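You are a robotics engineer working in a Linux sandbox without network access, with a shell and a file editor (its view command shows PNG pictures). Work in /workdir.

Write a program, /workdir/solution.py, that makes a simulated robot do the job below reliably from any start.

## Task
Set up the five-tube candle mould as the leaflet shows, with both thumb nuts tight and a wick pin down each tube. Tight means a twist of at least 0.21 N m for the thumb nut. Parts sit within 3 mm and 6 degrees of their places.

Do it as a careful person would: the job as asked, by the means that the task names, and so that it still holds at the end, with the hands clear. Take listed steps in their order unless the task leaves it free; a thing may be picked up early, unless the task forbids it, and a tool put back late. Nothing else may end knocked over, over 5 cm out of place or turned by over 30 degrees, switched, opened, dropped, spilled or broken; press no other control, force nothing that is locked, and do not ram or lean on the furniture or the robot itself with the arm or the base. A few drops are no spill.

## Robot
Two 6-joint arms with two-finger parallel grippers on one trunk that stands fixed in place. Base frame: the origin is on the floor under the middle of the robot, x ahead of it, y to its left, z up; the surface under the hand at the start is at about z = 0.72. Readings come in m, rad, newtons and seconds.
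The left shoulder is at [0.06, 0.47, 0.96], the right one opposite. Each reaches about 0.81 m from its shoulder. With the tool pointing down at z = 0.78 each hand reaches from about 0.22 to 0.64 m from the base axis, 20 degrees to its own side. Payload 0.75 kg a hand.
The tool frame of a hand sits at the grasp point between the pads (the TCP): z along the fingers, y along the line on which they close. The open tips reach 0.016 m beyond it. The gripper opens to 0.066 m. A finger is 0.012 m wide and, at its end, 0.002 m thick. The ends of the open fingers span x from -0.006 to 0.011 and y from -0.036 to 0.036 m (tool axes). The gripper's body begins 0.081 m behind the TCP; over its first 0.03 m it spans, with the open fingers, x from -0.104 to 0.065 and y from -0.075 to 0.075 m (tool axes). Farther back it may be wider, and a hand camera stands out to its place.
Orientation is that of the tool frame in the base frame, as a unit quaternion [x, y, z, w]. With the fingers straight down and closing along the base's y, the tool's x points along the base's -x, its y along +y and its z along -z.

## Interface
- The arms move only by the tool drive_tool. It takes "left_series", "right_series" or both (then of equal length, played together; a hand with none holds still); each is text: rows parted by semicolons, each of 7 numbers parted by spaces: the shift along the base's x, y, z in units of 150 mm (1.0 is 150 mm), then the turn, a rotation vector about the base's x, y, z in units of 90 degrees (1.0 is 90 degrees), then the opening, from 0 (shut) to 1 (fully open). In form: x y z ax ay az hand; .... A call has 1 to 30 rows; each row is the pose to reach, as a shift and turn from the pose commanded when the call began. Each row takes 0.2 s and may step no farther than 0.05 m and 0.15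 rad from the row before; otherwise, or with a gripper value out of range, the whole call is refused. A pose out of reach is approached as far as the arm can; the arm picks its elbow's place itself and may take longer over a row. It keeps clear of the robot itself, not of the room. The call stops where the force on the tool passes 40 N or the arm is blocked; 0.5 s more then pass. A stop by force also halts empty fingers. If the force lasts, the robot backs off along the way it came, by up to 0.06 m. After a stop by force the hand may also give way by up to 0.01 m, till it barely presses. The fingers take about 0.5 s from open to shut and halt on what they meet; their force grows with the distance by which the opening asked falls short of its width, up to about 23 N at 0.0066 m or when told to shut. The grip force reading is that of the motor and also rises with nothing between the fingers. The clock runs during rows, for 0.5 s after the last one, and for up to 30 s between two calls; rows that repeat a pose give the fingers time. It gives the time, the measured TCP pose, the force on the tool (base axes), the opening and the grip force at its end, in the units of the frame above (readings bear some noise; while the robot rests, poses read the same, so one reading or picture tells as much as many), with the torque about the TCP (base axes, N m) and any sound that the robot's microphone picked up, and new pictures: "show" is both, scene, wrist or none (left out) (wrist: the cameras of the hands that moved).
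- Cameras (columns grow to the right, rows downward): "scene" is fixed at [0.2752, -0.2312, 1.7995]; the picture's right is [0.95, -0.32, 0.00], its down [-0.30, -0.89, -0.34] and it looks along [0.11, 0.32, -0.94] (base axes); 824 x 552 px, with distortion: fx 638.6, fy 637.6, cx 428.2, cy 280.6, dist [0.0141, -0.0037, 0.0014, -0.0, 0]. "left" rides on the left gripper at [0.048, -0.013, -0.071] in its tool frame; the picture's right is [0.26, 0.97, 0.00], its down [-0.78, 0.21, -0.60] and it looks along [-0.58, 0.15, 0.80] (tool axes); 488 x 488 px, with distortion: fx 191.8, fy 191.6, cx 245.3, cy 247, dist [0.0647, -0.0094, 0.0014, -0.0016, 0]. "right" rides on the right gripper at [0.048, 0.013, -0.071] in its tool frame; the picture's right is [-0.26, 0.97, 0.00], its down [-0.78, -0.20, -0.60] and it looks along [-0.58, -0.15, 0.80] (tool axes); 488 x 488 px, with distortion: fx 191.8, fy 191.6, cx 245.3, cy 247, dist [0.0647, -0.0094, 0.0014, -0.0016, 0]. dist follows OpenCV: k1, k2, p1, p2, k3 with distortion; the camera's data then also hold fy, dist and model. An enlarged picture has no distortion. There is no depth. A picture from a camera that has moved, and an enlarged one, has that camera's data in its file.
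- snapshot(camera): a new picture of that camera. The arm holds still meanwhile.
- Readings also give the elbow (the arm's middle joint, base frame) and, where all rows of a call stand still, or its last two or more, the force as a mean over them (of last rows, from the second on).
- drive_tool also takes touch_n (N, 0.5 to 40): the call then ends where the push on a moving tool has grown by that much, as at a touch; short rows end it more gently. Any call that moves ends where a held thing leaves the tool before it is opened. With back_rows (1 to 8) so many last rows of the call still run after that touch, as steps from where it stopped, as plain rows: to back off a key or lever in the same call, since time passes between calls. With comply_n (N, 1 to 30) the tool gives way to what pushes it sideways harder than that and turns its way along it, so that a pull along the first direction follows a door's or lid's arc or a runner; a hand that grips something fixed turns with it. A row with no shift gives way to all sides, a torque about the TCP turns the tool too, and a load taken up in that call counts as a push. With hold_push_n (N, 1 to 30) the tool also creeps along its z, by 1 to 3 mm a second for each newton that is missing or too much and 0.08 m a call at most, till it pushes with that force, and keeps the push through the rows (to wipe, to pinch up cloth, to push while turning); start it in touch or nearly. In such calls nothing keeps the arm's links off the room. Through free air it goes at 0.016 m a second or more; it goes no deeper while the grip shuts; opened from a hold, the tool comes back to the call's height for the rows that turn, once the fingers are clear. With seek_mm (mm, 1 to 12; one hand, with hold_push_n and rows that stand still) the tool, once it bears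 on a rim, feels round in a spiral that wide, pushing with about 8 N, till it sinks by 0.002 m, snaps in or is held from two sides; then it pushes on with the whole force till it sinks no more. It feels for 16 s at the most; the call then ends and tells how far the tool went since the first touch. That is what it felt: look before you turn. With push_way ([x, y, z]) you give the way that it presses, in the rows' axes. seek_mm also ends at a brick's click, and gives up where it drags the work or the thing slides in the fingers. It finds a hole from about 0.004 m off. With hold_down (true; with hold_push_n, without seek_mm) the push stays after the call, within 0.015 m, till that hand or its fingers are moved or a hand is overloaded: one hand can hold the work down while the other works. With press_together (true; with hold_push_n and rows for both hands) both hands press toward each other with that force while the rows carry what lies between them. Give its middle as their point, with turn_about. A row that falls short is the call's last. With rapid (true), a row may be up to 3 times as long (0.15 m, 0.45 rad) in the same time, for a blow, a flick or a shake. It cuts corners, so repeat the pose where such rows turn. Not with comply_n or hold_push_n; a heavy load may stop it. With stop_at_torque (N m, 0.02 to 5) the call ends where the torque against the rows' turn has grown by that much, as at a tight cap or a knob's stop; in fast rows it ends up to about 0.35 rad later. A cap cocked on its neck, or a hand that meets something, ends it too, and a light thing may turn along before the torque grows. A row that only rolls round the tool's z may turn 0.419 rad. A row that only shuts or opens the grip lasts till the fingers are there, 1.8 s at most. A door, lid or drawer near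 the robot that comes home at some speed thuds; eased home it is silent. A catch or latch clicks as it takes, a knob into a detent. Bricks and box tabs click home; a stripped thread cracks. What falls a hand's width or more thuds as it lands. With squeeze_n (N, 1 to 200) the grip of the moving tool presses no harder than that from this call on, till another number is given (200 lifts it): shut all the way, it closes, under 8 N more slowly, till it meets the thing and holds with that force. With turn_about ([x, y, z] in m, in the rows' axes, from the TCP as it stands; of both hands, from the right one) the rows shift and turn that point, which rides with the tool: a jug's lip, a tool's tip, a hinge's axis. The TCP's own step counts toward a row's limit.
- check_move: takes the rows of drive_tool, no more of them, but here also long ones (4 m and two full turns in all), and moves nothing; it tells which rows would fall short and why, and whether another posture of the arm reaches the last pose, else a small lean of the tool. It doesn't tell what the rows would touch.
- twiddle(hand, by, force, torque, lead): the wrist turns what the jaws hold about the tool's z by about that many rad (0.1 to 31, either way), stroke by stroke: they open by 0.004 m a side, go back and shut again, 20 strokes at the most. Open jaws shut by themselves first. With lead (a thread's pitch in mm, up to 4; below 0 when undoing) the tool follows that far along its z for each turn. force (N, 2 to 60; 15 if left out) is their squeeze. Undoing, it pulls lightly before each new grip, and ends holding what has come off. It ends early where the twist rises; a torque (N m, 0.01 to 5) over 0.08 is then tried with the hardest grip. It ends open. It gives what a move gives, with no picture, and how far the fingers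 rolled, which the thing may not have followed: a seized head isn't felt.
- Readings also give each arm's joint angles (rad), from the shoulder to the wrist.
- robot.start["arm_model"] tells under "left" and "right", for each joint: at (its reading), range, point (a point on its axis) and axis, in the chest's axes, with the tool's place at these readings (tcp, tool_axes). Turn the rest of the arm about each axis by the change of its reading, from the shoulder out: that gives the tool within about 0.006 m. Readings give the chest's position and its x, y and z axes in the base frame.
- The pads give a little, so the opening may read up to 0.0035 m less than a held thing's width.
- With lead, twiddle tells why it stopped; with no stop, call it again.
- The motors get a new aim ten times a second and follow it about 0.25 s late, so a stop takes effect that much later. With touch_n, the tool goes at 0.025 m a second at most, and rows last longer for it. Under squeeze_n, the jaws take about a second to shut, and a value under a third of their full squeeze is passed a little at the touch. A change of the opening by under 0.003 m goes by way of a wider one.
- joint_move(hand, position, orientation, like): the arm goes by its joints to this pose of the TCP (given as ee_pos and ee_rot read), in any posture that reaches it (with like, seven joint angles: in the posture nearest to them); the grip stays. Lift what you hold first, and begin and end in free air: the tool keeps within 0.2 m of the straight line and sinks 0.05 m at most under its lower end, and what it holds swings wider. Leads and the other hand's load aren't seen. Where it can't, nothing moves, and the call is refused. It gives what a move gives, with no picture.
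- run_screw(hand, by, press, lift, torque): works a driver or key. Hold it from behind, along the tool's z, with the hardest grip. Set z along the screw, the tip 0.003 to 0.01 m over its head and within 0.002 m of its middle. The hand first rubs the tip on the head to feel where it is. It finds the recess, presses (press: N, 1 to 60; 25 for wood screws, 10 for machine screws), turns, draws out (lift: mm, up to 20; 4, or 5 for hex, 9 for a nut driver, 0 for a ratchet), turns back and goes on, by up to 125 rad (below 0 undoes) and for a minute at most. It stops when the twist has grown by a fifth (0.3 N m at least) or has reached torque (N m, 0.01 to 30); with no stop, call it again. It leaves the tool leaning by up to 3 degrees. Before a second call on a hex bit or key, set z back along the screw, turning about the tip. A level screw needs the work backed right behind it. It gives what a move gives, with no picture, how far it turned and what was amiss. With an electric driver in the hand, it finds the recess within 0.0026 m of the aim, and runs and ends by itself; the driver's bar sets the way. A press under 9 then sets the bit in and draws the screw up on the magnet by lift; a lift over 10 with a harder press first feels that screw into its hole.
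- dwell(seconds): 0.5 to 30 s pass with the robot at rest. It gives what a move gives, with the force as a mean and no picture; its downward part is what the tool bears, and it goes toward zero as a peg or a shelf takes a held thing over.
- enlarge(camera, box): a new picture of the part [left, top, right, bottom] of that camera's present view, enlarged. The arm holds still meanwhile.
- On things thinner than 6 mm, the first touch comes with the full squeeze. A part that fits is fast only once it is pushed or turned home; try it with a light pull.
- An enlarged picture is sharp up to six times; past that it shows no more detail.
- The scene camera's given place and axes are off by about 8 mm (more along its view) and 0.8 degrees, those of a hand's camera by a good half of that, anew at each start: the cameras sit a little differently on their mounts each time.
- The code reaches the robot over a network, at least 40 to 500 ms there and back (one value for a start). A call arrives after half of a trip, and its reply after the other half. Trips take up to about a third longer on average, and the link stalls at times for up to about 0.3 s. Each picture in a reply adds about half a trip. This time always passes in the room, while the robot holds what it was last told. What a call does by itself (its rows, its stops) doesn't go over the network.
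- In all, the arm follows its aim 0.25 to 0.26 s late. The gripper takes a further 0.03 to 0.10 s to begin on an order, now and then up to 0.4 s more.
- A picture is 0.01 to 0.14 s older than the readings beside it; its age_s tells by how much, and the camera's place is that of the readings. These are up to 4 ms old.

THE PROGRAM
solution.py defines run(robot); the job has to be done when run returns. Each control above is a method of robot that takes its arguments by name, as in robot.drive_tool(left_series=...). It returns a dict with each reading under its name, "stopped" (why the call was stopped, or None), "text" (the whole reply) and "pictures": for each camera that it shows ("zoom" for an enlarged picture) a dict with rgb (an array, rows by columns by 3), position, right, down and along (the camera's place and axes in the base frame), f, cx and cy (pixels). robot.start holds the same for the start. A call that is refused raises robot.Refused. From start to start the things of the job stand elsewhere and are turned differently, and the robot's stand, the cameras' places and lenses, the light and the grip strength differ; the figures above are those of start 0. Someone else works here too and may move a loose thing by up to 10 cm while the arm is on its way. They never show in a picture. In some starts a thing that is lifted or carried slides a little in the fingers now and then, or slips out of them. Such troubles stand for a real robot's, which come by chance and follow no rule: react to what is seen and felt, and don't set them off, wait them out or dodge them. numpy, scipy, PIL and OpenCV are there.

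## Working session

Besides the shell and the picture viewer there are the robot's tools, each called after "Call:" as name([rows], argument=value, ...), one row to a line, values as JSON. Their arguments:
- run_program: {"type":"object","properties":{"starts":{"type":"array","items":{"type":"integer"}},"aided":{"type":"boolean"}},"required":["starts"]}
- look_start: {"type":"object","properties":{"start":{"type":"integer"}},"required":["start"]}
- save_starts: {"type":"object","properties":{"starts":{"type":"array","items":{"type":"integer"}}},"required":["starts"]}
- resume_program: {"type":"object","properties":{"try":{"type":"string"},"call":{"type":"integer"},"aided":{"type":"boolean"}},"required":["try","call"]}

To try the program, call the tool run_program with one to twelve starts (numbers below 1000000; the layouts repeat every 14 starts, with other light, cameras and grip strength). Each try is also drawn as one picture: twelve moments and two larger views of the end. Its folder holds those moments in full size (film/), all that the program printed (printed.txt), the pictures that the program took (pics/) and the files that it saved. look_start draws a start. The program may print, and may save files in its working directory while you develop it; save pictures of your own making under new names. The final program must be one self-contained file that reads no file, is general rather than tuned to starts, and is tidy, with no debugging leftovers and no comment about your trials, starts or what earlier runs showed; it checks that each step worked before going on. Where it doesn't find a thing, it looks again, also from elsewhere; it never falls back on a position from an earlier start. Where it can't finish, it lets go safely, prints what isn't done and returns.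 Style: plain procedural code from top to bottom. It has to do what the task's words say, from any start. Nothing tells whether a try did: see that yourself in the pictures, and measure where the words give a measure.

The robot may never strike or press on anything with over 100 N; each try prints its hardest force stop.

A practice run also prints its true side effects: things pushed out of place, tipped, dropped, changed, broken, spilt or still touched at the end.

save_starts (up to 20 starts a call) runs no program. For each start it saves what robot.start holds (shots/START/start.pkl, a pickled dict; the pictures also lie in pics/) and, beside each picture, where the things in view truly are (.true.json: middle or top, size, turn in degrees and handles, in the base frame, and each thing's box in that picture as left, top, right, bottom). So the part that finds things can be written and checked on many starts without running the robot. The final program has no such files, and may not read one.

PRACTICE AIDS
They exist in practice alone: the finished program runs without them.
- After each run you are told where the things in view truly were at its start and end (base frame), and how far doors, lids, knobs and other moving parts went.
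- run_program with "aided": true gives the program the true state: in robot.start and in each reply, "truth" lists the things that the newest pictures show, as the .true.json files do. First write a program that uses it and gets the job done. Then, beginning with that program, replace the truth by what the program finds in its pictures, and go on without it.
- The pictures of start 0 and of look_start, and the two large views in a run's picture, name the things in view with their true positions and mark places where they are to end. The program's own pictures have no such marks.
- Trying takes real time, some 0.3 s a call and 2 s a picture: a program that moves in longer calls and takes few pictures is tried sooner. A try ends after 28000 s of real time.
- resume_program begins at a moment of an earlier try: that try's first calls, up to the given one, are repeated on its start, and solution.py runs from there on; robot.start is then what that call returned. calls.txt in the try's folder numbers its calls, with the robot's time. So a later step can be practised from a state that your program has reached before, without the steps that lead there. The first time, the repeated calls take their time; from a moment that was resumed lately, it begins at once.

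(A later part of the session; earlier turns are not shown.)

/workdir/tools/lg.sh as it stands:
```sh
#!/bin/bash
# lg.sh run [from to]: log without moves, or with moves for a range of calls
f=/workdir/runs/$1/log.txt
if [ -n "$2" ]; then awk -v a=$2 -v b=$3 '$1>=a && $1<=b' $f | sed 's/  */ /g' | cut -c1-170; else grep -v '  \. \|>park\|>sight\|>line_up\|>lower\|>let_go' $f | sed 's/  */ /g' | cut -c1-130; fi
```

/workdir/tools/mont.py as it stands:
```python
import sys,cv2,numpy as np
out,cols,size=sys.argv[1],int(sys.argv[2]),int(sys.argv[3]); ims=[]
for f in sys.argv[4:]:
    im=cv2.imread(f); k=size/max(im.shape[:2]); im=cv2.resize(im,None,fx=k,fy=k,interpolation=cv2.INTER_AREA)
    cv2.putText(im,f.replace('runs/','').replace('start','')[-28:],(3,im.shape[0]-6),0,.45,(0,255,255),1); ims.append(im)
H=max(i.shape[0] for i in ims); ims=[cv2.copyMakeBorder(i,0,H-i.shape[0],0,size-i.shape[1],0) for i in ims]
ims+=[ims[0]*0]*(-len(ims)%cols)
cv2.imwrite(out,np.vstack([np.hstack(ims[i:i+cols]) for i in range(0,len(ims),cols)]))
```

```bash
cd /workdir && tools/lg.sh 021_start61 527 541; cd runs/021_start61 && python3 ../../tools/mont.py /workdir/v/m.jpg 3 560 f113.jpg f114.jpg f115.jpg f117.jpg f122.jpg f123.jpg
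```

```text
 527 985.8 >find_mould {}
 527 985.8 STOCK gone new missing []
 527 985.8 SET ba0.67/224 tr0.67/405 se0.00/0 se0.00/0 se0.00/0 se0.00/0 se0.00/0 tu0.00/0 tu0.00/0 tu0.00/0 tu0.00/0 tu0.00/0
 527 985.8 STEP bar
 527 985.8 >plan_halt bar@[706. 61. 720.] [337.3 -92.8 831.6]/0
 527 985.8 <plan_halt {cost=47.21 hand=left spot=[430. 100. 719.]/0}
 527 985.8 >take left bar@[706. 61. 720.] [684.7 141.5 746.4]/46
 527 985.8 >park right
 528 1009.2 . dr l [686.2 144.4 919.2] e [ 1.6 2.9 -0.1] [ 0.2 -0.3 0.1] F [ 0. -0. 2.] Mz 0.01 g 32.3 f 0 
 529 1011.6 . dr l [671.7 139.2 793.7] e [-1.6 -0. 0.7] [-0.1 -0. 0.3] F [ 3. -1. 3.] Mz 0.0 g 32.3 f 0 
 530 1011.6 fit f113 score 0.69 n 261 d [ 0.3 0.1 1.4 0. -0.1 0.2]
 531 1013.8 . dr l [671.8 139. 764.3] e [-1.1 -0.3 -2.3] [ 0.2 0.6 -0.3] F [-12. 4. 6.] Mz 0.01 g 32.3 f 0 
 532 1013.8 fit f114 score 0.65 n 332 d [ 0.1 0. -0.1 -0.1 0.1 -0. ]
 532 1013.8 >line_up left [684.3 141.7 747.7]/46 ([ 3. 0. 10.]) 0 1.00 [-0.52 -0.1 0.85]
 533 1016.0 . dr l [679.6 141.2 755.2] e [ 0.6 0.6 -1. ] [ 0.4 -0.3 -0. ] F [-14. 5. 5.] Mz 0.11 g 32.3 f 0 
 534 1017.0 . dr l [682.3 141.5 751.5] e [ 0.7 0.3 -0.5] [-0.3 -0.1 0.3] F [-12. 3. 5.] Mz 0.08 g 32.3 f 0 
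 535 1018.0 . dr l [682.9 141.4 750.3] e [-1. -0.3 0.7] [ 0.1 0.3 -0.5] F [-12. 4. 6.] Mz 0.0 g 32.3 f 0 
 536 1019.0 . dr l [685. 141.3 749.9] e [ 1.1 -0.4 0.8] [-0.2 -0.4 -0. ] F [-3. 1. 2.] Mz 0.01 g 32.3 f 0 
 537 1020.0 . dr l [685.3 142. 749.3] e [0.9 0.4 0.2] [ 0.1 -0.3 0.1] F [-1. -0. 3.] Mz -0.08 g 32.3 f 0 
 538 1021.1 . dr l [683.9 142.2 748.1] e [-0.4 0.5 -0.6] [ 0.3 0.1 -0.2] F [-12. 5. 4.] Mz 0.0 g 32.3 f 0 
 539 1022.5 . dr l [684.4 142.1 748.5] e [ 0.1 0.4 -0.2] [-0.1 0.1 0.1] F [ 2. -1. 2.] Mz -0.07 g 18.6 f 28 
 540 1024.5 . dr l [682.2 143.3 768.3] e [-2. 1.6 -4.5] [0.2 0.6 0.3] F [12. -4. -8.] Mz 0.03 g 7.9 f 28 
 540 1024.5 >sight_held left
 541 1024.5 fit f115 score 0.24 n 64 d [-0.1 -2.3 -2.6 0.1 -1.7 1.7]
 541 1024.5 fit f116 score 0.26 n 65 d [-2.1 -5.7 -8.2 2.1 -4.9 4.6]
 541 1024.5 PRINT Setback: the bar can't be made out in the fingers
 541 1024.5 >survey
 541 1024.5 >park left
```

View /workdir/v/m.jpg

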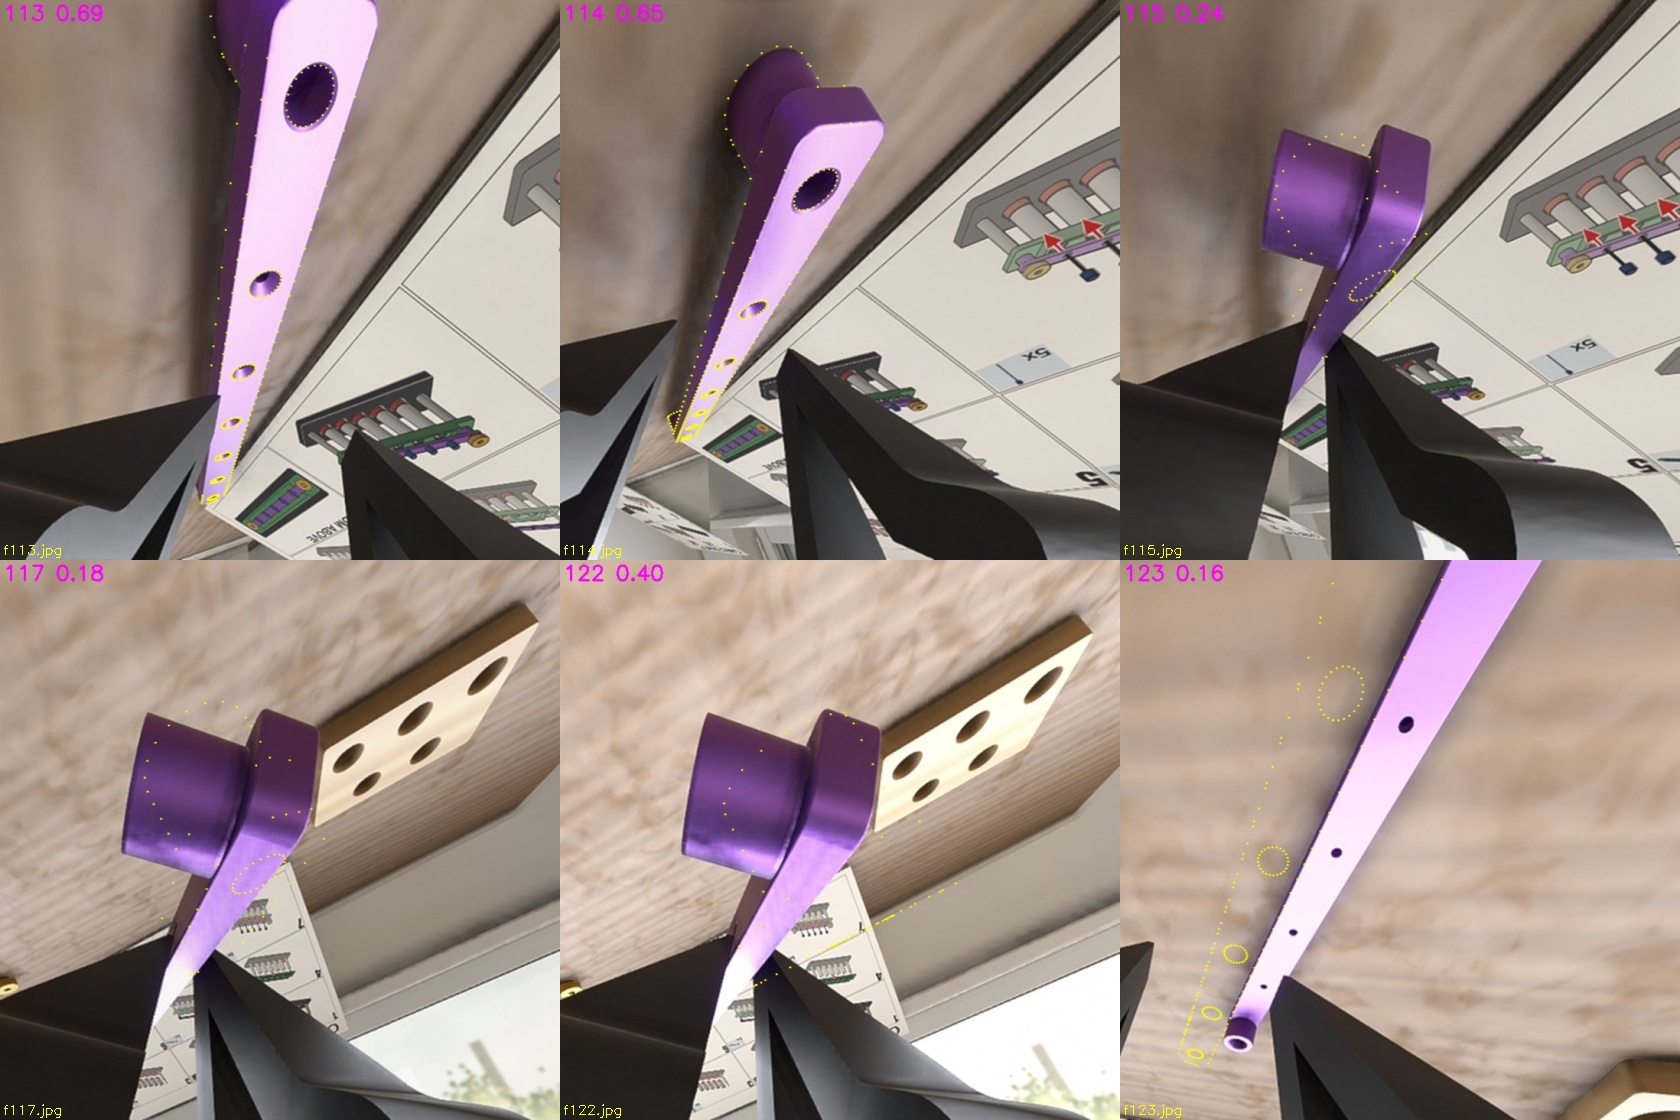

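```bash
cd /workdir && for r in 017_start33 018_start33; do echo == $r; grep -n "STEP bar" runs/$r/log.txt | head -3; n=$(grep "STEP bar" runs/$r/log.txt | head -1 | awk '{print $1}'); tools/lg.sh $r $n $((n+32)) | cut -c1-150; done; cat tools/t_plan.py
```

```text
== 017_start33
== 018_start33
685: 512  838.4 STEP bar
 512 838.4 >find_mould {}
 512 838.4 STOCK gone new missing []
 512 838.4 SET ba0.61/249 tr0.66/407 se0.00/0 se0.00/0 se0.00/0 se0.00/0 tu0.00/0 tu0.00/0 tu0.00/0 tu0.00/0 tu0.00/0 se0.00/0
 512 838.4 STEP bar
 512 838.4 >take left bar@[289. 226. 719.] [289.3 226.2 747.4]/21
 512 838.4 >park right
 513 846.5 . dr l [288.4 226.8 911.4] e [-0.9 0.7 -1.4] [ 0.4 -0. 0.1] F [ 1. -1. 3.] Mz 0.07 g 32.2 f 0 
 514 848.6 . dr l [291.5 225.3 798.9] e [ 2.2 -0.9 1.4] [ 0. -0.3 -0.2] F [ 1. -1. 4.] Mz -0.01 g 32.2 f 0 
 515 848.6 fit f104 score 0.69 n 222 d [ 0.4 0.1 1.2 0. -0. 0.1]
 516 850.4 . dr l [289.1 226.5 770.3] e [-0.2 0.7 -0.3] [-0.2 -0.2 -0.1] F [ 2. -1. 4.] Mz 0.04 g 32.2 f 0 
 517 850.4 fit f105 score 0.67 n 226 d [-0.1 -0.2 0.1 0. -0. 0. ]
 517 850.4 >line_up left [289.1 226. 748.7]/21 ([ 3. 0. 10.]) 0 1.00 [ 0. -0. 1.]
 518 852.3 . dr l [288.1 227. 758.2] e [-1. 1. -0.5] [0.2 0.5 0.2] F [-3. 3. 4.] Mz 0.01 g 32.2 f 0 
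 519 853.9 . dr l [288.7 224.8 751.2] e [-0.3 -1.4 1. ] [-0.2 -0.4 -0.5] F [-4. 3. 3.] Mz -0.11 g 32.2 f 0 
 520 854.8 . dr l [289.2 225.2 750.1] e [ 0.2 -0.5 0.1] [-0. 0. 0.4] F [-4. 2. 4.] Mz 0.14 g 32.2 f 0 
 521 855.8 . dr l [289.8 225.7 749.7] e [ 0.7 -0.1 -0.1] [ 0. -0.2 -0. ] F [-2. 3. 3.] Mz 0.11 g 32.2 f 0 
 522 857.0 . dr l [290.1 225.8 749.6] e [ 1.1 0. -0.3] [ 0.1 -0.3 -0.2] F [-2. 3. 2.] Mz 0.11 g 17.8 f 23 
 523 858.9 . dr l [287. 227.9 771.9] e [-2. 1.9 -1.8] [ 0.1 0.5 -0.2] F [ 3. -3. -6.] Mz 0.0 g 17.8 f 23 
 523 858.9 >sight_held left
 524 858.9 fit f106 score 0.73 n 102 d [ 0.7 0.2 0.2 -0.2 -0.4 -0.1]
 524 858.9 >set_in left 0
 525 861.7 . dr l [286. 229.5 922.6] e [-1. 1.6 -1.7] [ 0.3 -0. 0.4] F [-0. 1. -7.] Mz -0.03 g 17.8 f 23 
 526 865.5 . dr l [336.6 -90.5 923.2] e [-0.3 -0.7 -0. ] [ 0.1 -0. -0.6] F [-7. 15. -3.] Mz -0.11 g 17.8 f 23 
 526 865.5 >sight_held left
 527 865.5 fit f107 score 0.70 n 109 d [-0. 0.1 -0.2 -0.1 0. 0. ]
 527 865.5 >sight_seat left 0 [336.8 -89.8 861.3]/20
 528 867.7 . dr l [408.3 -61.6 918.6] e [-0.1 1.2 -0.3] [-0.1 0.2 0.6] F [-8. 12. -2.] Mz 0.13 g 17.8 f 23 
 528 867.7 >sight_mould left [337.7 -90.8 867.9]/0
 529 867.7 fit f108 score 0.58 n 468 d [-0.9 0.4 0.1 -0.1 0.1 0. ]
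 530 870.0 . dr l [336.8 -91.5 919.2] e [ 0.1 -1.6 0.2] [ 0.1 -0.4 -0.2] F [ 6. -9. -3.] Mz -0.1 g 17.8 f 23 
 530 870.0 >sight_held left
 531 870.0 fit f109 score 0.70 n 109 d [ 0. -0. -0. -0.1 -0. -0. ]
 531 870.0 >line_up left [336.2 -90.7 861.7]/20 [[ 121.48 -0.18 -13.76]
 532 871.8 . dr l [335.9 -91.8 910.7] e [-0.4 -1.1 1. ] [-0.3 -0.1 -0.2] F [ 7. -11. 2.] Mz -0.08 g 17.8 f 23 
 533 873.5 . dr l [337. -90.3 901.9] e [0.8 0.6 0.6] [ 0. -0. -0.] F [ 1. -3. 2.] Mz -0.11 g 17.8 f 22 
 534 874.4 . dr l [336.7 -89.6 899.5] e [ 0.3 0.9 -1.2] [ 0.4 -0.1 -0.1] F [-2. 3. 1.] Mz -0.13 g 17.8 f 24 
 535 875.2 . dr l [336.7 -90.6 899.4] e [ 0.3 -0.1 -0.3] [-0. -0.1 0. ] F [ 0. -4. 2.] Mz -0.14 g 17.8 f 23 
 535 875.2 >lower left [336.2 -90.7 861.7]/20 [[ 121.48 -0.18 -13.76]
 536 876.7 . dr l [337. -91.3 896.8] e [ 0.3 -0.7 1.3] [-0.2 0. 0.1] F [ 1. -0. 1.] Mz -0.1 g 17.8 f 23 
 537 878.2 . dr l [337.1 -91. 893.4] e [ 0.6 -0.3 0.6] [-0.1 -0.1 0.1] F [-1. -0. 2.] Mz 0.02 g 17.8 f 23 
 538 879.7 . dr l [337.1 -90.9 888.9] e [ 0.6 -0.2 -0.5] [-0.2 -0.2 0. ] F [-1. 1. 2.] Mz -0.03 g 17.8 f 23 
 539 881.5 . dr l [337.2 -90.8 880.6] e [ 0.7 -0.2 3.7] [-0.1 0.1 0. ] F [ 2. -4. 3.] Mz -0.08 g 17.8 f 23 
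 540 882.4 . dr l [337.4 -90.9 876.3] e [ 0.2 -0. -2. ] [0.1 0.2 0.1] F [-0. 2. 1.] Mz 0.0 g 17.8 f 23 
 541 883.9 . dr l [337.2 -90.7 872.1] e [ 0.5 -0. -0.2] [-0.2 -0.2 0.1] F [ 4. -6. 3.] Mz -0.09 g 17.8 f 23 
 542 885.4 . dr l [337.2 -90.5 869.7] e [0.5 0. 1.6] [-0.1 -0.2 0.1] F [ 3. -4. 3.] Mz -0.04 g 17.8 f 23 
 543 886.8 . dr l [337.3 -90.8 866.7] e [ 0.1 -0.3 1. ] [-0.1 -0.1 0. ] F [ 2. -4. 3.] Mz -0.05 g 17.8 f 23 
 544 888.2 . dr l [337.5 -90.6 862.1] e [ 0.8 -0. -0.7] [-0.4 0.2 0.1] F [ 4. -7. 4.] Mz 0.21 g 17.8 f 23 
# offline dry run of the planning of the whole job: t_plan.py seed [layouts]
exec(open('tools/off.py').read())
import types,copy
cv2.setNumThreads(1)
M=pickle.load(open('v/mos.pkl','rb')); ST=pickle.load(open('shots/0/start.pkl','rb'))
C=pickle.load(open('v/things.pkl','rb')) if os.path.exists('v/things.pkl') else {}
for s in M:
    set_up(types.SimpleNamespace(start=ST)); pic,tr=M[s]
    if s not in C:
        tb=[t for t in tr if t['name']=='mould base'][0]
        B=fit([pic],SHAPES['base'],candidates(pic,'base',[],1)[0],spread(5,5,12,1,1,1.5))['pose']
        y=tb['yaw']*DEG; y+=np.pi*round((yaw_of(B)-y)/np.pi); U=shift(tb['centre'][0]*1000,tb['centre'][1]*1000,720)@turn('z',y); pic['pose']=U@inv(B)@pic['pose']
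        THINGS.append(dict(kind='base',pose=U,slot=0,seat=np.eye(4))); take_stock(pic); C[s]=(list(THINGS),pic['pose']); pic.pop('smooth')
        e=[min(norm(t['pose'][:2,3]-np.array(u['centre'][:2])*1000) for t in THINGS) for u in tr]
        print(s,{k:len(of_kind(k)) for k in COUNT if len(of_kind(k))!=COUNT[k]},'max err %.1f'%max(e))
        pickle.dump(C,open('v/things.pkl','wb'))
def take(hand,thing,tool):
    thing['in_hand']=inv(tool)@thing['pose']; ARM[hand]['held']=thing
    print(' %s%.0f'%(hand[0],lean_of(tool@DOWN)/DEG),end='')
    print('/%.0f'%clearance(hand,tool[None],PARTS[thing['kind']]['width']+TAKE_ROOM,besides(thing))[0],end='')
def put(hand,T):
    th=ARM[hand]['held']; tool=leave_pose(hand,T); th['pose']=tool@th['in_hand']; ARM[hand]['held']=None
    print('/%.0f'%clearance(hand,tool[None],PARTS[th['kind']]['width']+LEAVE_ROOM,besides(th))[0],end=''); return th
def set_in(hand,slot):
    th=put(hand,slot_pose(ARM[hand]['held']['kind'],slot)); th.update(slot=slot,seat=inv(base_pose())@th['pose'])
    if th['kind']=='nut':
        h,g,a,b=plan_strokes(slot); print('[%s tilt %.0f span %.0f]'%(h[0],lean_of(g@DOWN)/DEG,(a-b)/DEG),end='')
    if th['kind']=='pin': print('@%d'%slot,end='')
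def set_down(hand,spot): put(hand,spot); print('v(%.0f,%.0f)'%tuple(spot[:2,3]),end='')
def look_closer(p): pass
def drag_out(nut):
    pin,way,(a,b)=plan_drag(nut); nut['pose']=shift(*(b-a)[:2,3])@nut['pose']; print(' drag',pin['pose'][:2,3].round(),'lean %.0f'%(lean_of(a@DOWN)/DEG),(b-a)[:2,3].round(),(inv(a)@b)[:3,3].round(),end='')
seed=int(sys.argv[1])
for s in C:
    if sys.argv[2:] and str(s%14) not in sys.argv[2:]: continue
    set_up(types.SimpleNamespace(start=ST)); rng=np.random.default_rng(seed*100+s)
    for h in HANDS: ARM[h]['offset']=rng.normal(size=6)*np.array([.8,.4,.4,2.5,1.5,2])*DEG*(seed>0)
    THINGS[:]=copy.deepcopy(C[s][0]); WORLD['overview']=dict(M[s][0],pose=C[s][1]); print('L%d'%(s%14),end=':'); t0=time.time()
    for kind in PARTS:
        print(' |',kind,end='')
        try:
            if kind=='tube': lay_ready()
            for n in range(14):
                if open_slots(kind): fit_one(kind)
        except Trouble as e: print(' !!',e,end='')
        for t,slot in zip(loose(kind),open_slots(kind)): print(' XX',t['pose'][:2,3].round(),end=''); t.update(pose=slot_pose(kind,slot),slot=slot)
        for h in HANDS: ARM[h]['held']=None
    print(' t %.0f'%(time.time()-t0),flush=True)grep: runs/017_start33/log.txt: No such file or directory
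grep: runs/017_start33/log.txt: No such file or directory
awk: fatal: cannot open file `/workdir/runs/017_start33/log.txt' for reading: No such file or directory
```

```bash
cd /workdir && tools/lg.sh 021_start61 | awk '$1>=270 && $1<=306'; grep "bar@" runs/018_start33/log.txt | head -4; timeout 550 python3 tools/t_plan.py 0 2>&1 | cut -c1-420
```

```text
 271 544.7 <lower 0.87
 274 549.3 >check_seat right seal@[310. -17. 730.] 80
 275 549.3 fit f064 score 0.73 n 114 d [-0.6 -0.2 -0.7 0.1 -0.3 0. ]
 275 549.3 >survey
 287 558.9 >find_mould {}
 287 558.9 STOCK gone new missing []
 287 558.9 SET ba0.67/462 se0.72/114 se0.73/114 se0.73/114 se0.72/114 se0.72/114
 287 558.9 >lay_ready
 287 558.9 >plan_halt trough@[583. 91. 719.] [337.4 -92.7 822.2]/0 (tube@[ 366. -167. 748.] tube@[ 352. -130. 748.] tube@[337. -93
 287 558.9 <plan_halt {cost=16.48 hand=left spot=[330. 230. 719.]/0}
 287 558.9 >plan_halt bar@[665. 116. 719.] [337.4 -92.7 832.2]/0 (tube@[ 366. -167. 748.] tube@[ 352. -130. 748.] tube@[337. -93. 
 287 558.9 <plan_halt {cost=16.99 hand=left spot=[290. 225. 719.]/0}
 287 558.9 >take left bar@[665. 116. 719.] [657.4 137.6 746.5]/38
 290 595.3 fit f065 score 0.15 n 195 d [ 1.9 1.9 -0.2 -0. -0.1 -1.4]
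 290 595.3 PRINT Setback: the bar is not where it was
 290 595.3 >survey
 302 604.3 >find_mould {}
 302 604.3 STOCK gone new missing ['bar']
 302 604.3 SET ba0.67/462 se0.72/114 se0.73/114 se0.73/114 se0.73/114 se0.72/114
 302 604.3 >look_closer [706.39 60.74 729.49] 177.00
 304 624.0 fit f066 score 0.73 n 106 d [ 0.3 -1.5 0.6 -0. 0. -0. ]
 304 624.0 fit f067 score 0.79 n 279 d [ 0.4 -0.1 1.7 -0. 0. 1.1]
 304 624.0 fit f068 score 0.64 n 324 d [-0.3 0.2 1.7 0. -0. -0.9]
 304 624.0 fit f069 score 0.74 n 234 d [ 0.9 -0.7 1.3 -0. 0.1 1. ]
 304 624.0 fit f070 score 0.56 n 303 d [-1. 0.5 1.6 -0. 0. -0.9]
 304 624.0 STOCK gone new bar@[706. 61. 721.]/0 missing []
 304 624.0 >lay_ready
 304 624.0 >plan_halt trough@[583. 91. 719.] [337.4 -92.7 822.1]/0 (tube@[ 366. -167. 748.] tube@[ 352. -130. 748.] tube@[337. -93
 304 624.0 <plan_halt {cost=16.48 hand=left spot=[330. 230. 719.]/0}
 304 624.0 >plan_halt bar@[706. 61. 721.] [337.4 -92.7 832.1]/0 (tube@[ 366. -167. 748.] tube@[ 352. -130. 748.] tube@[337. -93. 7
 304 624.0 <plan_halt {cost=inf}
 304 624.0 >plan_halt nut@[ 665. -117. 719.] [ 380.8 -204.6 854.1]/0 [7]
 304 624.0 <plan_halt {cost=inf}
 304 624.0 STEP tube
 304 624.0 >take left tube@[397. 524. 719.] [399.8 524.2 791.4]/4
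 243  427.4   >plan_halt bar@[665. 117. 719.] [337.7 -90.9 832. ]/0 (tube@[ 366. -166.  747.] tube@[ 352. -128.  747.] tube@[338. -91. 747.] tube@[324. -54. 747.] tube@[310. -16. 747.] trough@[338. -91. 822.])
 243  427.4   >take left bar@[665. 117. 719.] [656.6 138.7 746.9]/38
 512  838.4 >take left bar@[289. 226. 719.] [289.3 226.2 747.4]/21
 550  897.1   >check_seat left bar@[338. -92. 833.] 0
L3: | seal l12/20/2 l20/9/2 l28/15/2 l32/13/2 r24/6/8 | tube r32/1/13v(290,-230) r4/20/10 l12/20/9 l24/20/20 l28/20/6 l40/20/6 | trough r29/8/13 | bar r7/19/4 | nut r24/11/8[r tilt 0 span 280] l20/17/8[l tilt 0 span 280] | pin r31/17/3@80 r21/18/3@40 r15/20/3@0 r6/20/4@-40 r0/20/4@-80 t 44
L6: | seal l0/14/2 l0/16/2 l8/14/2 l20/17/2 l24/13/2 | tube l31/11/12v(295,365) l0/20/20 l0/20/9 l12/20/20 r20/20/11 l24/20/9 | trough l28/4/15 | bar l0/20/4 | nut r4/11/8[r tilt 0 span 280] l0/10/8[l tilt 0 span 280] | pin r31/13/3@-40 l24/6/5@80 r49/9/4@40 r40/13/3@0 r31/13/3@-40 r25/20/3@-80 t 66
L9: | seal l16/19/2 l16/7/2 l24/17/2 l24/11/2 l32/13/2 | tube l0/20/12 l12/14/7 r12/20/9 l20/20/7 l32/20/7 | trough r7/20/16 | bar r8/20/4 | nut r0/20/8[r tilt 0 span 280] r12/13/8[l tilt 0 span 280] | pin r13/20/3@80 r4/19/4@40 r1/19/4@0 r1/15/4@-40 r1/20/4@-80 t 17
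L0: | seal l0/20/2 l8/20/2 l12/9/2 l24/10/2 l24/15/2 | tube l29/6/10v(280,30) l38/8/8v(435,400) l4/16/19 l12/20/7 l24/20/15 l32/20/9 l44/20/4 | trough l7/10/16 | bar l14/20/4 | nut l20/17/8[l tilt 0 span 280] r20/9/6[r tilt 28 span 100] | pin r45/11/3@-40 l33/7/5@80 r46/10/3@-40 l33/7/5@40 r45/11/3@-40 l30/7/5@0 r46/13/3@-40 r37/20/3@-80 t 28
L1: | seal l0/20/2 l0/20/2 l4/20/2 l24/10/2 l24/8/2 | tube l0/20/20 l0/20/10 l0/20/9 l8/20/8 l16/20/7 | trough l14/14/16 | bar l35/12/4 | nut r24/9/8[r tilt 0 span 280] r28/4/7[l tilt 0 span 280] | pin r31/9/3@80 r22/20/3@40 r13/17/3@0 r1/20/4@-40 r4/20/4@-80 t 19
L2: | seal l0/11/2 l4/19/2 l20/19/1 l24/15/2 l24/17/2 | tube l0/15/20 l0/20/10 l0/20/9 l20/13/19 l28/20/5 | trough l0/9/16 | bar l21/17/3 | nut l16/11/8[l tilt 0 span 280] r28/13/4[l tilt 0 span 280] | pin r45/11/2@-80 l15/5/5@80 r46/12/2@-80 l0/5/4@40 r45/20/2@-80 l0/5/4@0 r46/12/2@-80 l15/5/5@-40 r45/20/2@-80 t 25
L4: | seal l0/13/2 l0/20/2 l20/19/2 l24/9/2 l24/12/2 | tube l0/20/20 l0/20/16 l0/20/17 l0/20/10 l0/20/12 | trough l21/16/15 | bar l31/12/12v(405,260) l0/20/4 | nut r8/20/8[r tilt 8 span 170] l28/10/8[l tilt 0 span 280] | pin r42/10/4@80 r37/12/3@40 r31/20/3@0 r28/17/5@-40 r22/20/4@-80 t 92
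L5: | seal l8/16/2 l20/19/2 l32/13/2 l4/10/15v(395,45) r24/12/2 l4/10/15v(395,45) r24/12/2 | tube l38/5/9v(325,195) l4/20/10 l12/20/7 l24/20/9 r28/20/11 l32/20/7 | trough l29/13/15 | bar l21/19/4 | nut r8/11/8[r tilt 0 span 280] drag [ 564. -201.] lean 48 [  0. -60.] [ 31. -39. -34.] r28/3/8[l tilt 0 span 280] | pin r1/14/4@80 r4/20/4@40 r13/17/5@0 r13/20/5@-40 r19/20/5@-80 t 61
L7: | seal l0/17/2 l12/19/2 r20/15/2 l36/11/2 l28/11/2 | tube r32/9/12v(360,-355) l0/20/17 l8/20/11 l20/20/10 l28/20/8 r36/20/9 | trough r28/14/15 | bar r0/20/4 | nut r16/12/8[r tilt 0 span 280] r16/10/8[l tilt 0 span 280] | pin r1/15/4@80 r1/15/4@40 r1/15/4@0 r1/20/4@-40 r4/20/4@-80 t 35
L8: | seal l4/20/2 l16/20/2 r16/20/2 l20/12/2 l24/15/2 | tube r35/3/10v(325,-195) r36/10/10v(295,130) r4/20/10 l0/20/10 l20/20/20 l32/20/6 l40/17/17v(380,370) l12/20/7 | trough r21/15/15 | bar l14/8/4 | nut r0/20/8[r tilt 0 span 280] r40/7/6[l tilt 0 span 280] | pin r40/8/3@80 r31/9/3@40 r25/20/3@0 r19/20/3@-40 r16/20/5@-80 t 39
L10: | seal l0/15/2 l0/16/2 l24/12/2 l24/15/2 l44/6/2 | tube l32/10/10v(290,180) l0/20/18 l0/20/8 l0/20/9 l4/20/10 l36/20/6 | trough l14/16/16 | bar l0/15/4 | nut r0/9/8[r tilt 0 span 280] r4/11/10v(265,-170) l40/5/8[l tilt 0 span 280] | pin r48/10/3@80 r37/11/3@40 r28/19/3@0 r19/17/3@-40 r10/20/4@-80 t 64
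L11: | seal l20/19/1 l16/11/2 l32/13/2 l32/13/2 l44/6/2 | tube l8/20/15 l16/20/5 l32/20/18 l28/15/7 r40/9/9 | trough r7/20/17 | bar r21/19/4 | nut r4/17/8[r tilt 0 span 280] r32/11/7[l tilt 0 span 280] | pin r31/18/3@80 r25/20/3@40 r16/18/3@0 r7/20/4@-40 r1/20/4@-80 t 20
```

```bash
cd /workdir && tools/lg.sh 021_start61 | awk '$1>=940 && $1<=1040'; tools/lg.sh 021_start61 975 1000; tools/lg.sh 021_start58 1258 1282
```

```text
 947 1792.6 fit f183 score 0.47 n 165 d [-0.2 -0.2 -0.2 -0. -0. -0.1]
 948 1792.6 fit f184 score 0.56 n 92 d [-0.3 -0.8 0.3 0.2 0.2 -3.4]
 948 1792.6 STEP nut
 948 1792.6 >plan_halt nut@[ 664. -115. 719.] [296. 19.9 855.4]/0
 948 1792.6 <plan_halt {cost=inf}
 948 1792.6 >make_room nut@[ 664. -115. 719.]
 948 1792.6 >look_closer [ 664.45 -115.26 719.03]
 951 1803.0 fit f185 score 0.72 n 107 d [ 1. -1.1 0.3 0. -0. 0.2]
 951 1803.0 fit f186 score 0.60 n 90 d [ 0.2 -1.9 0. -0.7 -0.1 -0. ]
 951 1803.0 fit f187 score 0.70 n 89 d [-0.2 -0.1 0.4 0.5 0.3 0. ]
 951 1803.0 fit f188 score 0.71 n 89 d [-0.8 -0.9 -0. -0.2 0.6 0. ]
 951 1803.0 STOCK gone new missing []
 951 1803.0 >in_the_way nut@[ 665. -116. 719.]
 951 1803.0 <in_the_way ()
 951 1803.0 >drag_out nut@[ 665. -116. 719.]
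 951 1803.0 >take right pin@[ 566. -199. 723.] [ 566. -205.7 849.6]/48
 954 1812.6 fit f189 score 0.65 n 94 d [-0.2 0.8 0.9 -0. -0.3 0. ]
 956 1814.9 fit f190 score 0.65 n 100 d [-0.2 -0.3 0.1 0.1 -0. 0. ]
 964 1827.7 fit f191 score 0.76 n 72 d [-0.2 -0.4 2.4 -0.4 0.2 0. ]
 968 1836.1 fit f192 score 0.75 n 75 d [-0.1 -2. 0.3 -0.7 0.1 0. ]
 974 1848.8 fit f193 score 0.77 n 73 d [-0.2 0.3 -0. 0.2 0.1 -0. ]
 974 1848.8 >put_down right
 977 1855.0 fit f194 score 0.75 n 72 d [-0.1 0.2 -0. 0.1 0. -0. ]
 979 1857.7 fit f195 score 0.77 n 70 d [0. 0.3 0. 0.2 0. 0. ]
 991 1877.4 <lower 0.12
 994 1882.0 >survey
1006 1889.0 >find_mould {}
1006 1889.0 STOCK gone new missing []
1006 1889.0 SET ba0.57/170 tr0.75/244 se0.00/0 se0.00/0 se0.00/0 se0.00/0 se0.00/0 nu0.72/108 tu0.00/0 tu0.00/0 tu0.00/0 tu0.00/0 
1006 1889.0 STEP nut
1006 1889.0 >take right nut@[ 663. -202. 719.] [ 662. -202.1 739.2]/24
1009 1905.3 fit f196 score 0.57 n 105 d [ 0.6 -0.8 2. 0.1 -0.1 -0.6]
1011 1907.5 fit f197 score 0.63 n 105 d [-0.4 -0.4 0.8 -0.1 0.2 -0.2]
1016 1915.0 fit f198 score 0.64 n 73 d [ 0.4 0.1 0.5 -0.8 1.2 0.1]
1016 1915.0 >set_in right 120
1019 1922.6 fit f199 score 0.54 n 75 d [ 0.1 -0. 0.1 0.3 -0.9 0.1]
1021 1924.2 fit f200 score 0.52 n 160 d [ 0. -0.3 -0.5 0.1 0.1 -0. ]
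1022 1924.2 fit f201 score 0.56 n 73 d [ 0. -0.1 -0.2 -0.6 0.5 0.1]
1027 1933.8 <lower 0.82
1030 1938.5 >screw_down nut@[297. 20. 864.] 120
1030 1938.5 >plan_strokes 120
1030 1938.5 <plan_strokes (left [-0. 0. 20.]/0 5.24 0.35)
1034 1951.2 fit f202 score 0.66 n 246 d [-0.1 1.3 -0.4 0. 0.1 0.2]
1035 1951.2 fit f203 score 0.53 n 105 d [-0.8 -0. -1.6 0. -0.4 0.7]
 975 1851.8 . dr r [ 662. -212.4 1017.4] e [ 1.1 -1.3 0.3] [-0.1 0. -0.1] F [-0. 0. -6.] Mz 0.01 g 11.8 f 25 
 976 1855.0 . dr r [ 565.9 -204. 1019.9] e [-0.2 0.3 2.9] [ 0.4 0. -0.1] F [-14. -2. -3.] Mz -0.14 g 11.8 f 25 
 976 1855.0 >sight_held right
 977 1855.0 fit f194 score 0.75 n 72 d [-0.1 0.2 -0. 0.1 0. -0. ]
 978 1857.7 . dr r [ 566.9 -205.8 913.5] e [ 0.9 -1.6 1.4] [ 0.2 -0.2 -0.1] F [ 0. -0. 4.] Mz 0.02 g 11.8 f 25 
 978 1857.7 >sight_held right
 979 1857.7 fit f195 score 0.77 n 70 d [0. 0.3 0. 0.2 0. 0. ]
 979 1857.7 >line_up right [ 566. -204.2 848.2]/48 [[89.45 -0.1 86.05]] 44.50 0.50
 980 1859.8 . dr r [ 566.9 -203.4 902.8] e [0.9 0.7 0.2] [-0.1 -0. 0. ] F [2. 1. 2.] Mz -0.02 g 11.8 f 25 
 981 1861.6 . dr r [ 565.7 -204.1 893.4] e [-0.6 -0.4 -0.3] [-0.2 -0.1 -0.3] F [2. 0. 4.] Mz 0.04 g 11.8 f 25 
 982 1862.6 . dr r [ 565.5 -203.8 892.6] e [-0.4 0. -1.2] [0. 0. 0.2] F [-4. -2. 3.] Mz -0.13 g 11.8 f 25 
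 982 1862.6 >lower right [ 566. -204.2 848.2]/48 [[89.45 -0.1 86.05]] (10 38)
 983 1864.2 . dr r [ 565.8 -203.5 889.1] e [0.3 0.3 0.6] [ 0.1 -0. 0. ] F [-1. -0. 3.] Mz 0.0 g 11.8 f 25 
 984 1865.9 . dr r [ 566. -203.4 886. ] e [0.3 0.1 0.9] [ 0. 0.1 -0. ] F [ 1. -0. 4.] Mz 0.04 g 11.8 f 25 
 985 1867.9 . dr r [ 566.4 -203.3 873.8] e [ 0.4 0.1 -0.3] [-0.1 0.1 -0.2] F [ 0. -0. 3.] Mz 0.02 g 11.8 f 25 
 986 1869.9 . dr r [ 566.4 -203.1 862.2] e [-0.1 0.2 0.4] [-0.1 -0.1 0. ] F [ 3. -0. 4.] Mz 0.04 g 11.8 f 24 
 987 1871.5 . dr r [ 566. -203.3 857.6] e [-0.3 -0.2 -0.6] [ 0.2 -0.1 0.3] F [ 1. -0. 3.] Mz -0.05 g 11.8 f 25 
 988 1873.1 . dr r [ 566.1 -203.2 853.7] e [0. 0.1 0.1] [-0. -0. 0.] F [ 2. -0. 3.] Mz -0.02 g 11.8 f 26 
 989 1874.7 . dr r [ 565.6 -203.5 850.1] e [-0.4 0. 0.4] [0.1 0. 0.1] F [-1. -0. 3.] Mz 0.03 g 11.8 f 25 
 990 1876.3 . dr r [ 565.8 -203.5 848.3] e [0.3 0.1 2.3] [ 0. 0.1 -0.1] F [ 0. -1. 6.] Mz 0.02 g 11.8 f 25 
 991 1877.4 . dr r [ 566.2 -203. 848.3] e [0.4 0.4 3.3] [ 0.2 -0.1 -0. ] F [-4. -2. 7.] Mz -0.03 g 11.8 f 25 
 991 1877.4 <lower 0.12
 991 1877.4 >let_go right
 992 1878.4 . dr r [ 566.3 -202.7 848.1] e [ 0.1 0.3 -2.1] [-0. 0. -0.1] F [ 8. 1. -2.] Mz 0.13 g 11.8 f 26 
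 993 1879.8 . dr r [ 565.3 -203.2 847.4] e [-0.9 -0.2 -2.8] [-0.4 0.1 0.2] F [ 3. 0. -1.] Mz 0.08 g 19.6 f 0 
 994 1882.0 . dr r [ 564.4 -202.6 877.9] e [-1.8 0.4 -5.3] [-0.2 0. 0.1] F [-2. -0. -4.] Mz -0.04 g 19.6 f 0 
 994 1882.0 >survey
 994 1882.0 >park left
 994 1882.0 >park right
 995 1883.6 . dr r [ 564.8 -202.4 910.6] e [ 0.4 0.2 -0.8] [ 0. 0.4 -0.3] F [ 2. -0. -5.] Mz 0.0 g 19.6 f 0 
 996 1889.0 . dr r [ 60.6 -199.7 1002.9] e [0.6 0.3 2.9] [ 0.4 -0.3 0.5] F [2. 7. 2.] Mz 0.12 g 19.6 f 0 
1258 1956.8 . dr r [315.3 169.6 924.7] e [-0.3 0.4 -0.1] [-0.1 0.1 0.1] F [1. 2. 4.] Mz 0.05 g 11.5 f 33 
1259 1958.6 . dr r [315.3 169.9 913.4] e [0. 0.3 0.7] [ 0.3 -0. 0. ] F [0. 2. 5.] Mz 0.02 g 11.5 f 33 
1259 1958.6 <lower -13.76
1259 1958.6 >sight_mould right [317.2 173.3 854.2]/0
1260 1958.6 fit f219 score 0.52 n 1009 d [0.3 0.2 0.5 0.1 0.1 0.1]
1260 1958.6 >lower right [316.9 169.7 875.8]/43 ([ 3. 0. 10.])
1261 1960.6 . dr r [315.1 169.7 906.5] e [-1.4 -0. -2.9] [-0.1 0.1 0.1] F [-1. -2. 3.] Mz 0.06 g 11.5 f 33 
1262 1962.0 . dr r [314.8 170. 904.4] e [-1.6 0.3 1.9] [-0.2 0.1 0.1] F [-1. 1. 3.] Mz 0.06 g 11.5 f 34 
1263 1963.4 . dr r [314.7 170.1 901.9] e [-0.1 0.1 1.5] [ 0.2 -0. -0.2] F [-1. 2. 4.] Mz 0.01 g 11.5 f 33 
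1264 1964.2 . dr r [314.9 170. 900.2] e [ 0.2 -0.1 1. ] [ 0. -0.1 0. ] F [0. 2. 5.] Mz -0.01 g 11.5 f 33 
1265 1967.1 . dr r [315. 169.7 894. ] e [ 0.2 -0.3 -6.2] [-0.3 0.2 0.1] F [-5. -8. 2.] Mz -0.1 g 11.5 f 33 
1266 1968.5 . dr r [314.8 170.5 893.4] e [-1.6 0.8 3.5] [0. 0. 0.1] F [-2. -0. 4.] Mz 0.06 g 11.5 f 33 
1267 1969.3 . dr r [314.7 170.4 891.7] e [-0.1 -0.1 0.8] [-0. 0. -0.1] F [-2. -2. 4.] Mz 0.04 g 11.5 f 33 
1268 1972.2 . dr r [314.7 169.9 888. ] e [ 0. -0.5 -3.7] [-0.2 -0.4 0.3] F [ -8. -13. 0.] Mz 0.04 g 11.5 f 33 
1269 1973.6 . dr r [314.6 170.7 884.9] e [-1.6 0.8 0.9] [0.4 0.2 0.1] F [-1. 1. 2.] Mz 0.07 g 11.5 f 33 
1270 1975.0 . dr r [314.1 170.4 881.6] e [-2. 0.4 0.7] [ 0.3 0.3 -0.1] F [-0. 4. 4.] Mz 0.01 g 11.5 f 33 
1271 1976.4 . dr r [314. 170.7 881.2] e [-2. 0.8 3.6] [0.1 0.3 0.1] F [ -8. -13. 6.] Mz 0.02 g 11.5 f 33 
1272 1979.3 . dr r [314.1 171.4 880.2] e [ 0.1 0.7 -0.9] [-0.1 -0.1 0.1] F [-6. -9. 5.] Mz -0.09 g 11.6 f 33 
1273 1980.1 . dr r [314.3 171.4 880.2] e [0.1 0. 2.6] [0.1 0. 0.1] F [ -6. -10. 7.] Mz -0.02 g 11.6 f 33 
1274 1983.1 . dr r [317.3 172.1 878.9] e [ 3. 0.8 -1.2] [ 0.4 -0.2 -0.5] F [-1. 1. 5.] Mz 0.1 g 11.6 f 33 
1275 1986.1 . dr r [317.2 171.2 876.7] e [-0.1 -1. -2.2] [-0.3 0.3 -0.2] F [-1. 0. 5.] Mz 0.13 g 11.6 f 33 
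1276 1986.9 . dr r [317.1 171.4 876.6] e [-0.1 0.2 3.4] [ 0. -0.1 0. ] F [-1. 2. 5.] Mz 0.08 g 11.7 f 33 
1276 1986.9 <lower 0.89
1276 1986.9 <lower_pin 0.89
1276 1986.9 >let_go right
1277 1987.6 . dr r [317.3 171.6 876.6] e [ 0.2 0.3 -2. ] [ 0.2 -0. -0.1] F [-3. -2. -4.] Mz -0.1 g 11.7 f 33 
1278 1988.6 . dr r [321.5 170. 877.7] e [ 4.4 -1.3 -0.9] [-0. -0.6 -0. ] F [ 0. 4. -2.] Mz -0.02 g 19.9 f 0 
1279 1990.6 . dr r [321.5 168.7 906.4] e [ 4.4 -2.6 -5.3] [-0.3 -0.4 -0.4] F [ 2. 2. -5.] Mz 0.02 g 19.8 f 0 
1279 1990.6 >check_seat right pin@[326. 175. 750.] -80
1280 1990.6 fit f220 score 0.62 n 70 d [ 0.6 -0.4 -1.4 0.4 0.9 0. ]
1280 1990.6 fit f221 score 0.64 n 70 d [-0.5 -0.1 -1.4 0.5 1.4 -0. ]
1280 1990.6 fit f222 score 0.64 n 69 d [-3.1 -4.1 -0.4 -0.6 0.5 0. ]
1280 1990.6 fit f223 score 0.62 n 69 d [-3.4 -4.1 -3.9 -0.8 0.4 0. ]
1280 1990.6 fit f224 score 0.10 n 71 d [-0.2 -0.2 -1.6 -0.2 -0. -0. ]
1280 1990.6 fit f225 score 0.10 n 69 d [-0.2 -0.4 0.4 -0. 0. -0. ]
1280 1990.6 fit f226 score 0.12 n 62 d [ 0.3 -0.2 0.6 -0.1 0. -0. ]
1280 1990.6 fit f227 score 0.17 n 57 d [ 1.5 1.7 0.7 0.6 -0.6 0. ]
1280 1990.6 fit f228 score 0.22 n 61 d [ 1.2 2.5 1.6 1. -0.3 -0. ]
1280 1990.6 fit f229 score 0.24 n 60 d [ 1.8 1.9 -1.9 0.5 -0.7 -0. ]
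1280 1990.6 fit f230 score 0.21 n 60 d [ 1.6 2. -0.1 0.7 -0.6 0. ]
1280 1990.6 fit f231 score 0.18 n 42 d [ 1.5 2.1 -0.3 0.8 -0.6 -0. ]
1280 1990.6 PRINT Setback: the pin does not sit in its place
1280 1990.6 >survey
1280 1990.6 >park left
1280 1990.6 >park right
1281 1992.1 . dr r [321.6 168.9 912.1] e [ 0.1 0.1 -1.6] [ 0. 0. -0.] F [ 1. 0. -6.] Mz 0.03 g 19.8 f 0 
1282 1996.7 . dr r [ 62.3 -198.8 1004.5] e [2.3 1.2 4.5] [ 0.5 0.1 -0.1] F [1. 7. 1.] Mz 0.09 g 19.8 f 0 
```

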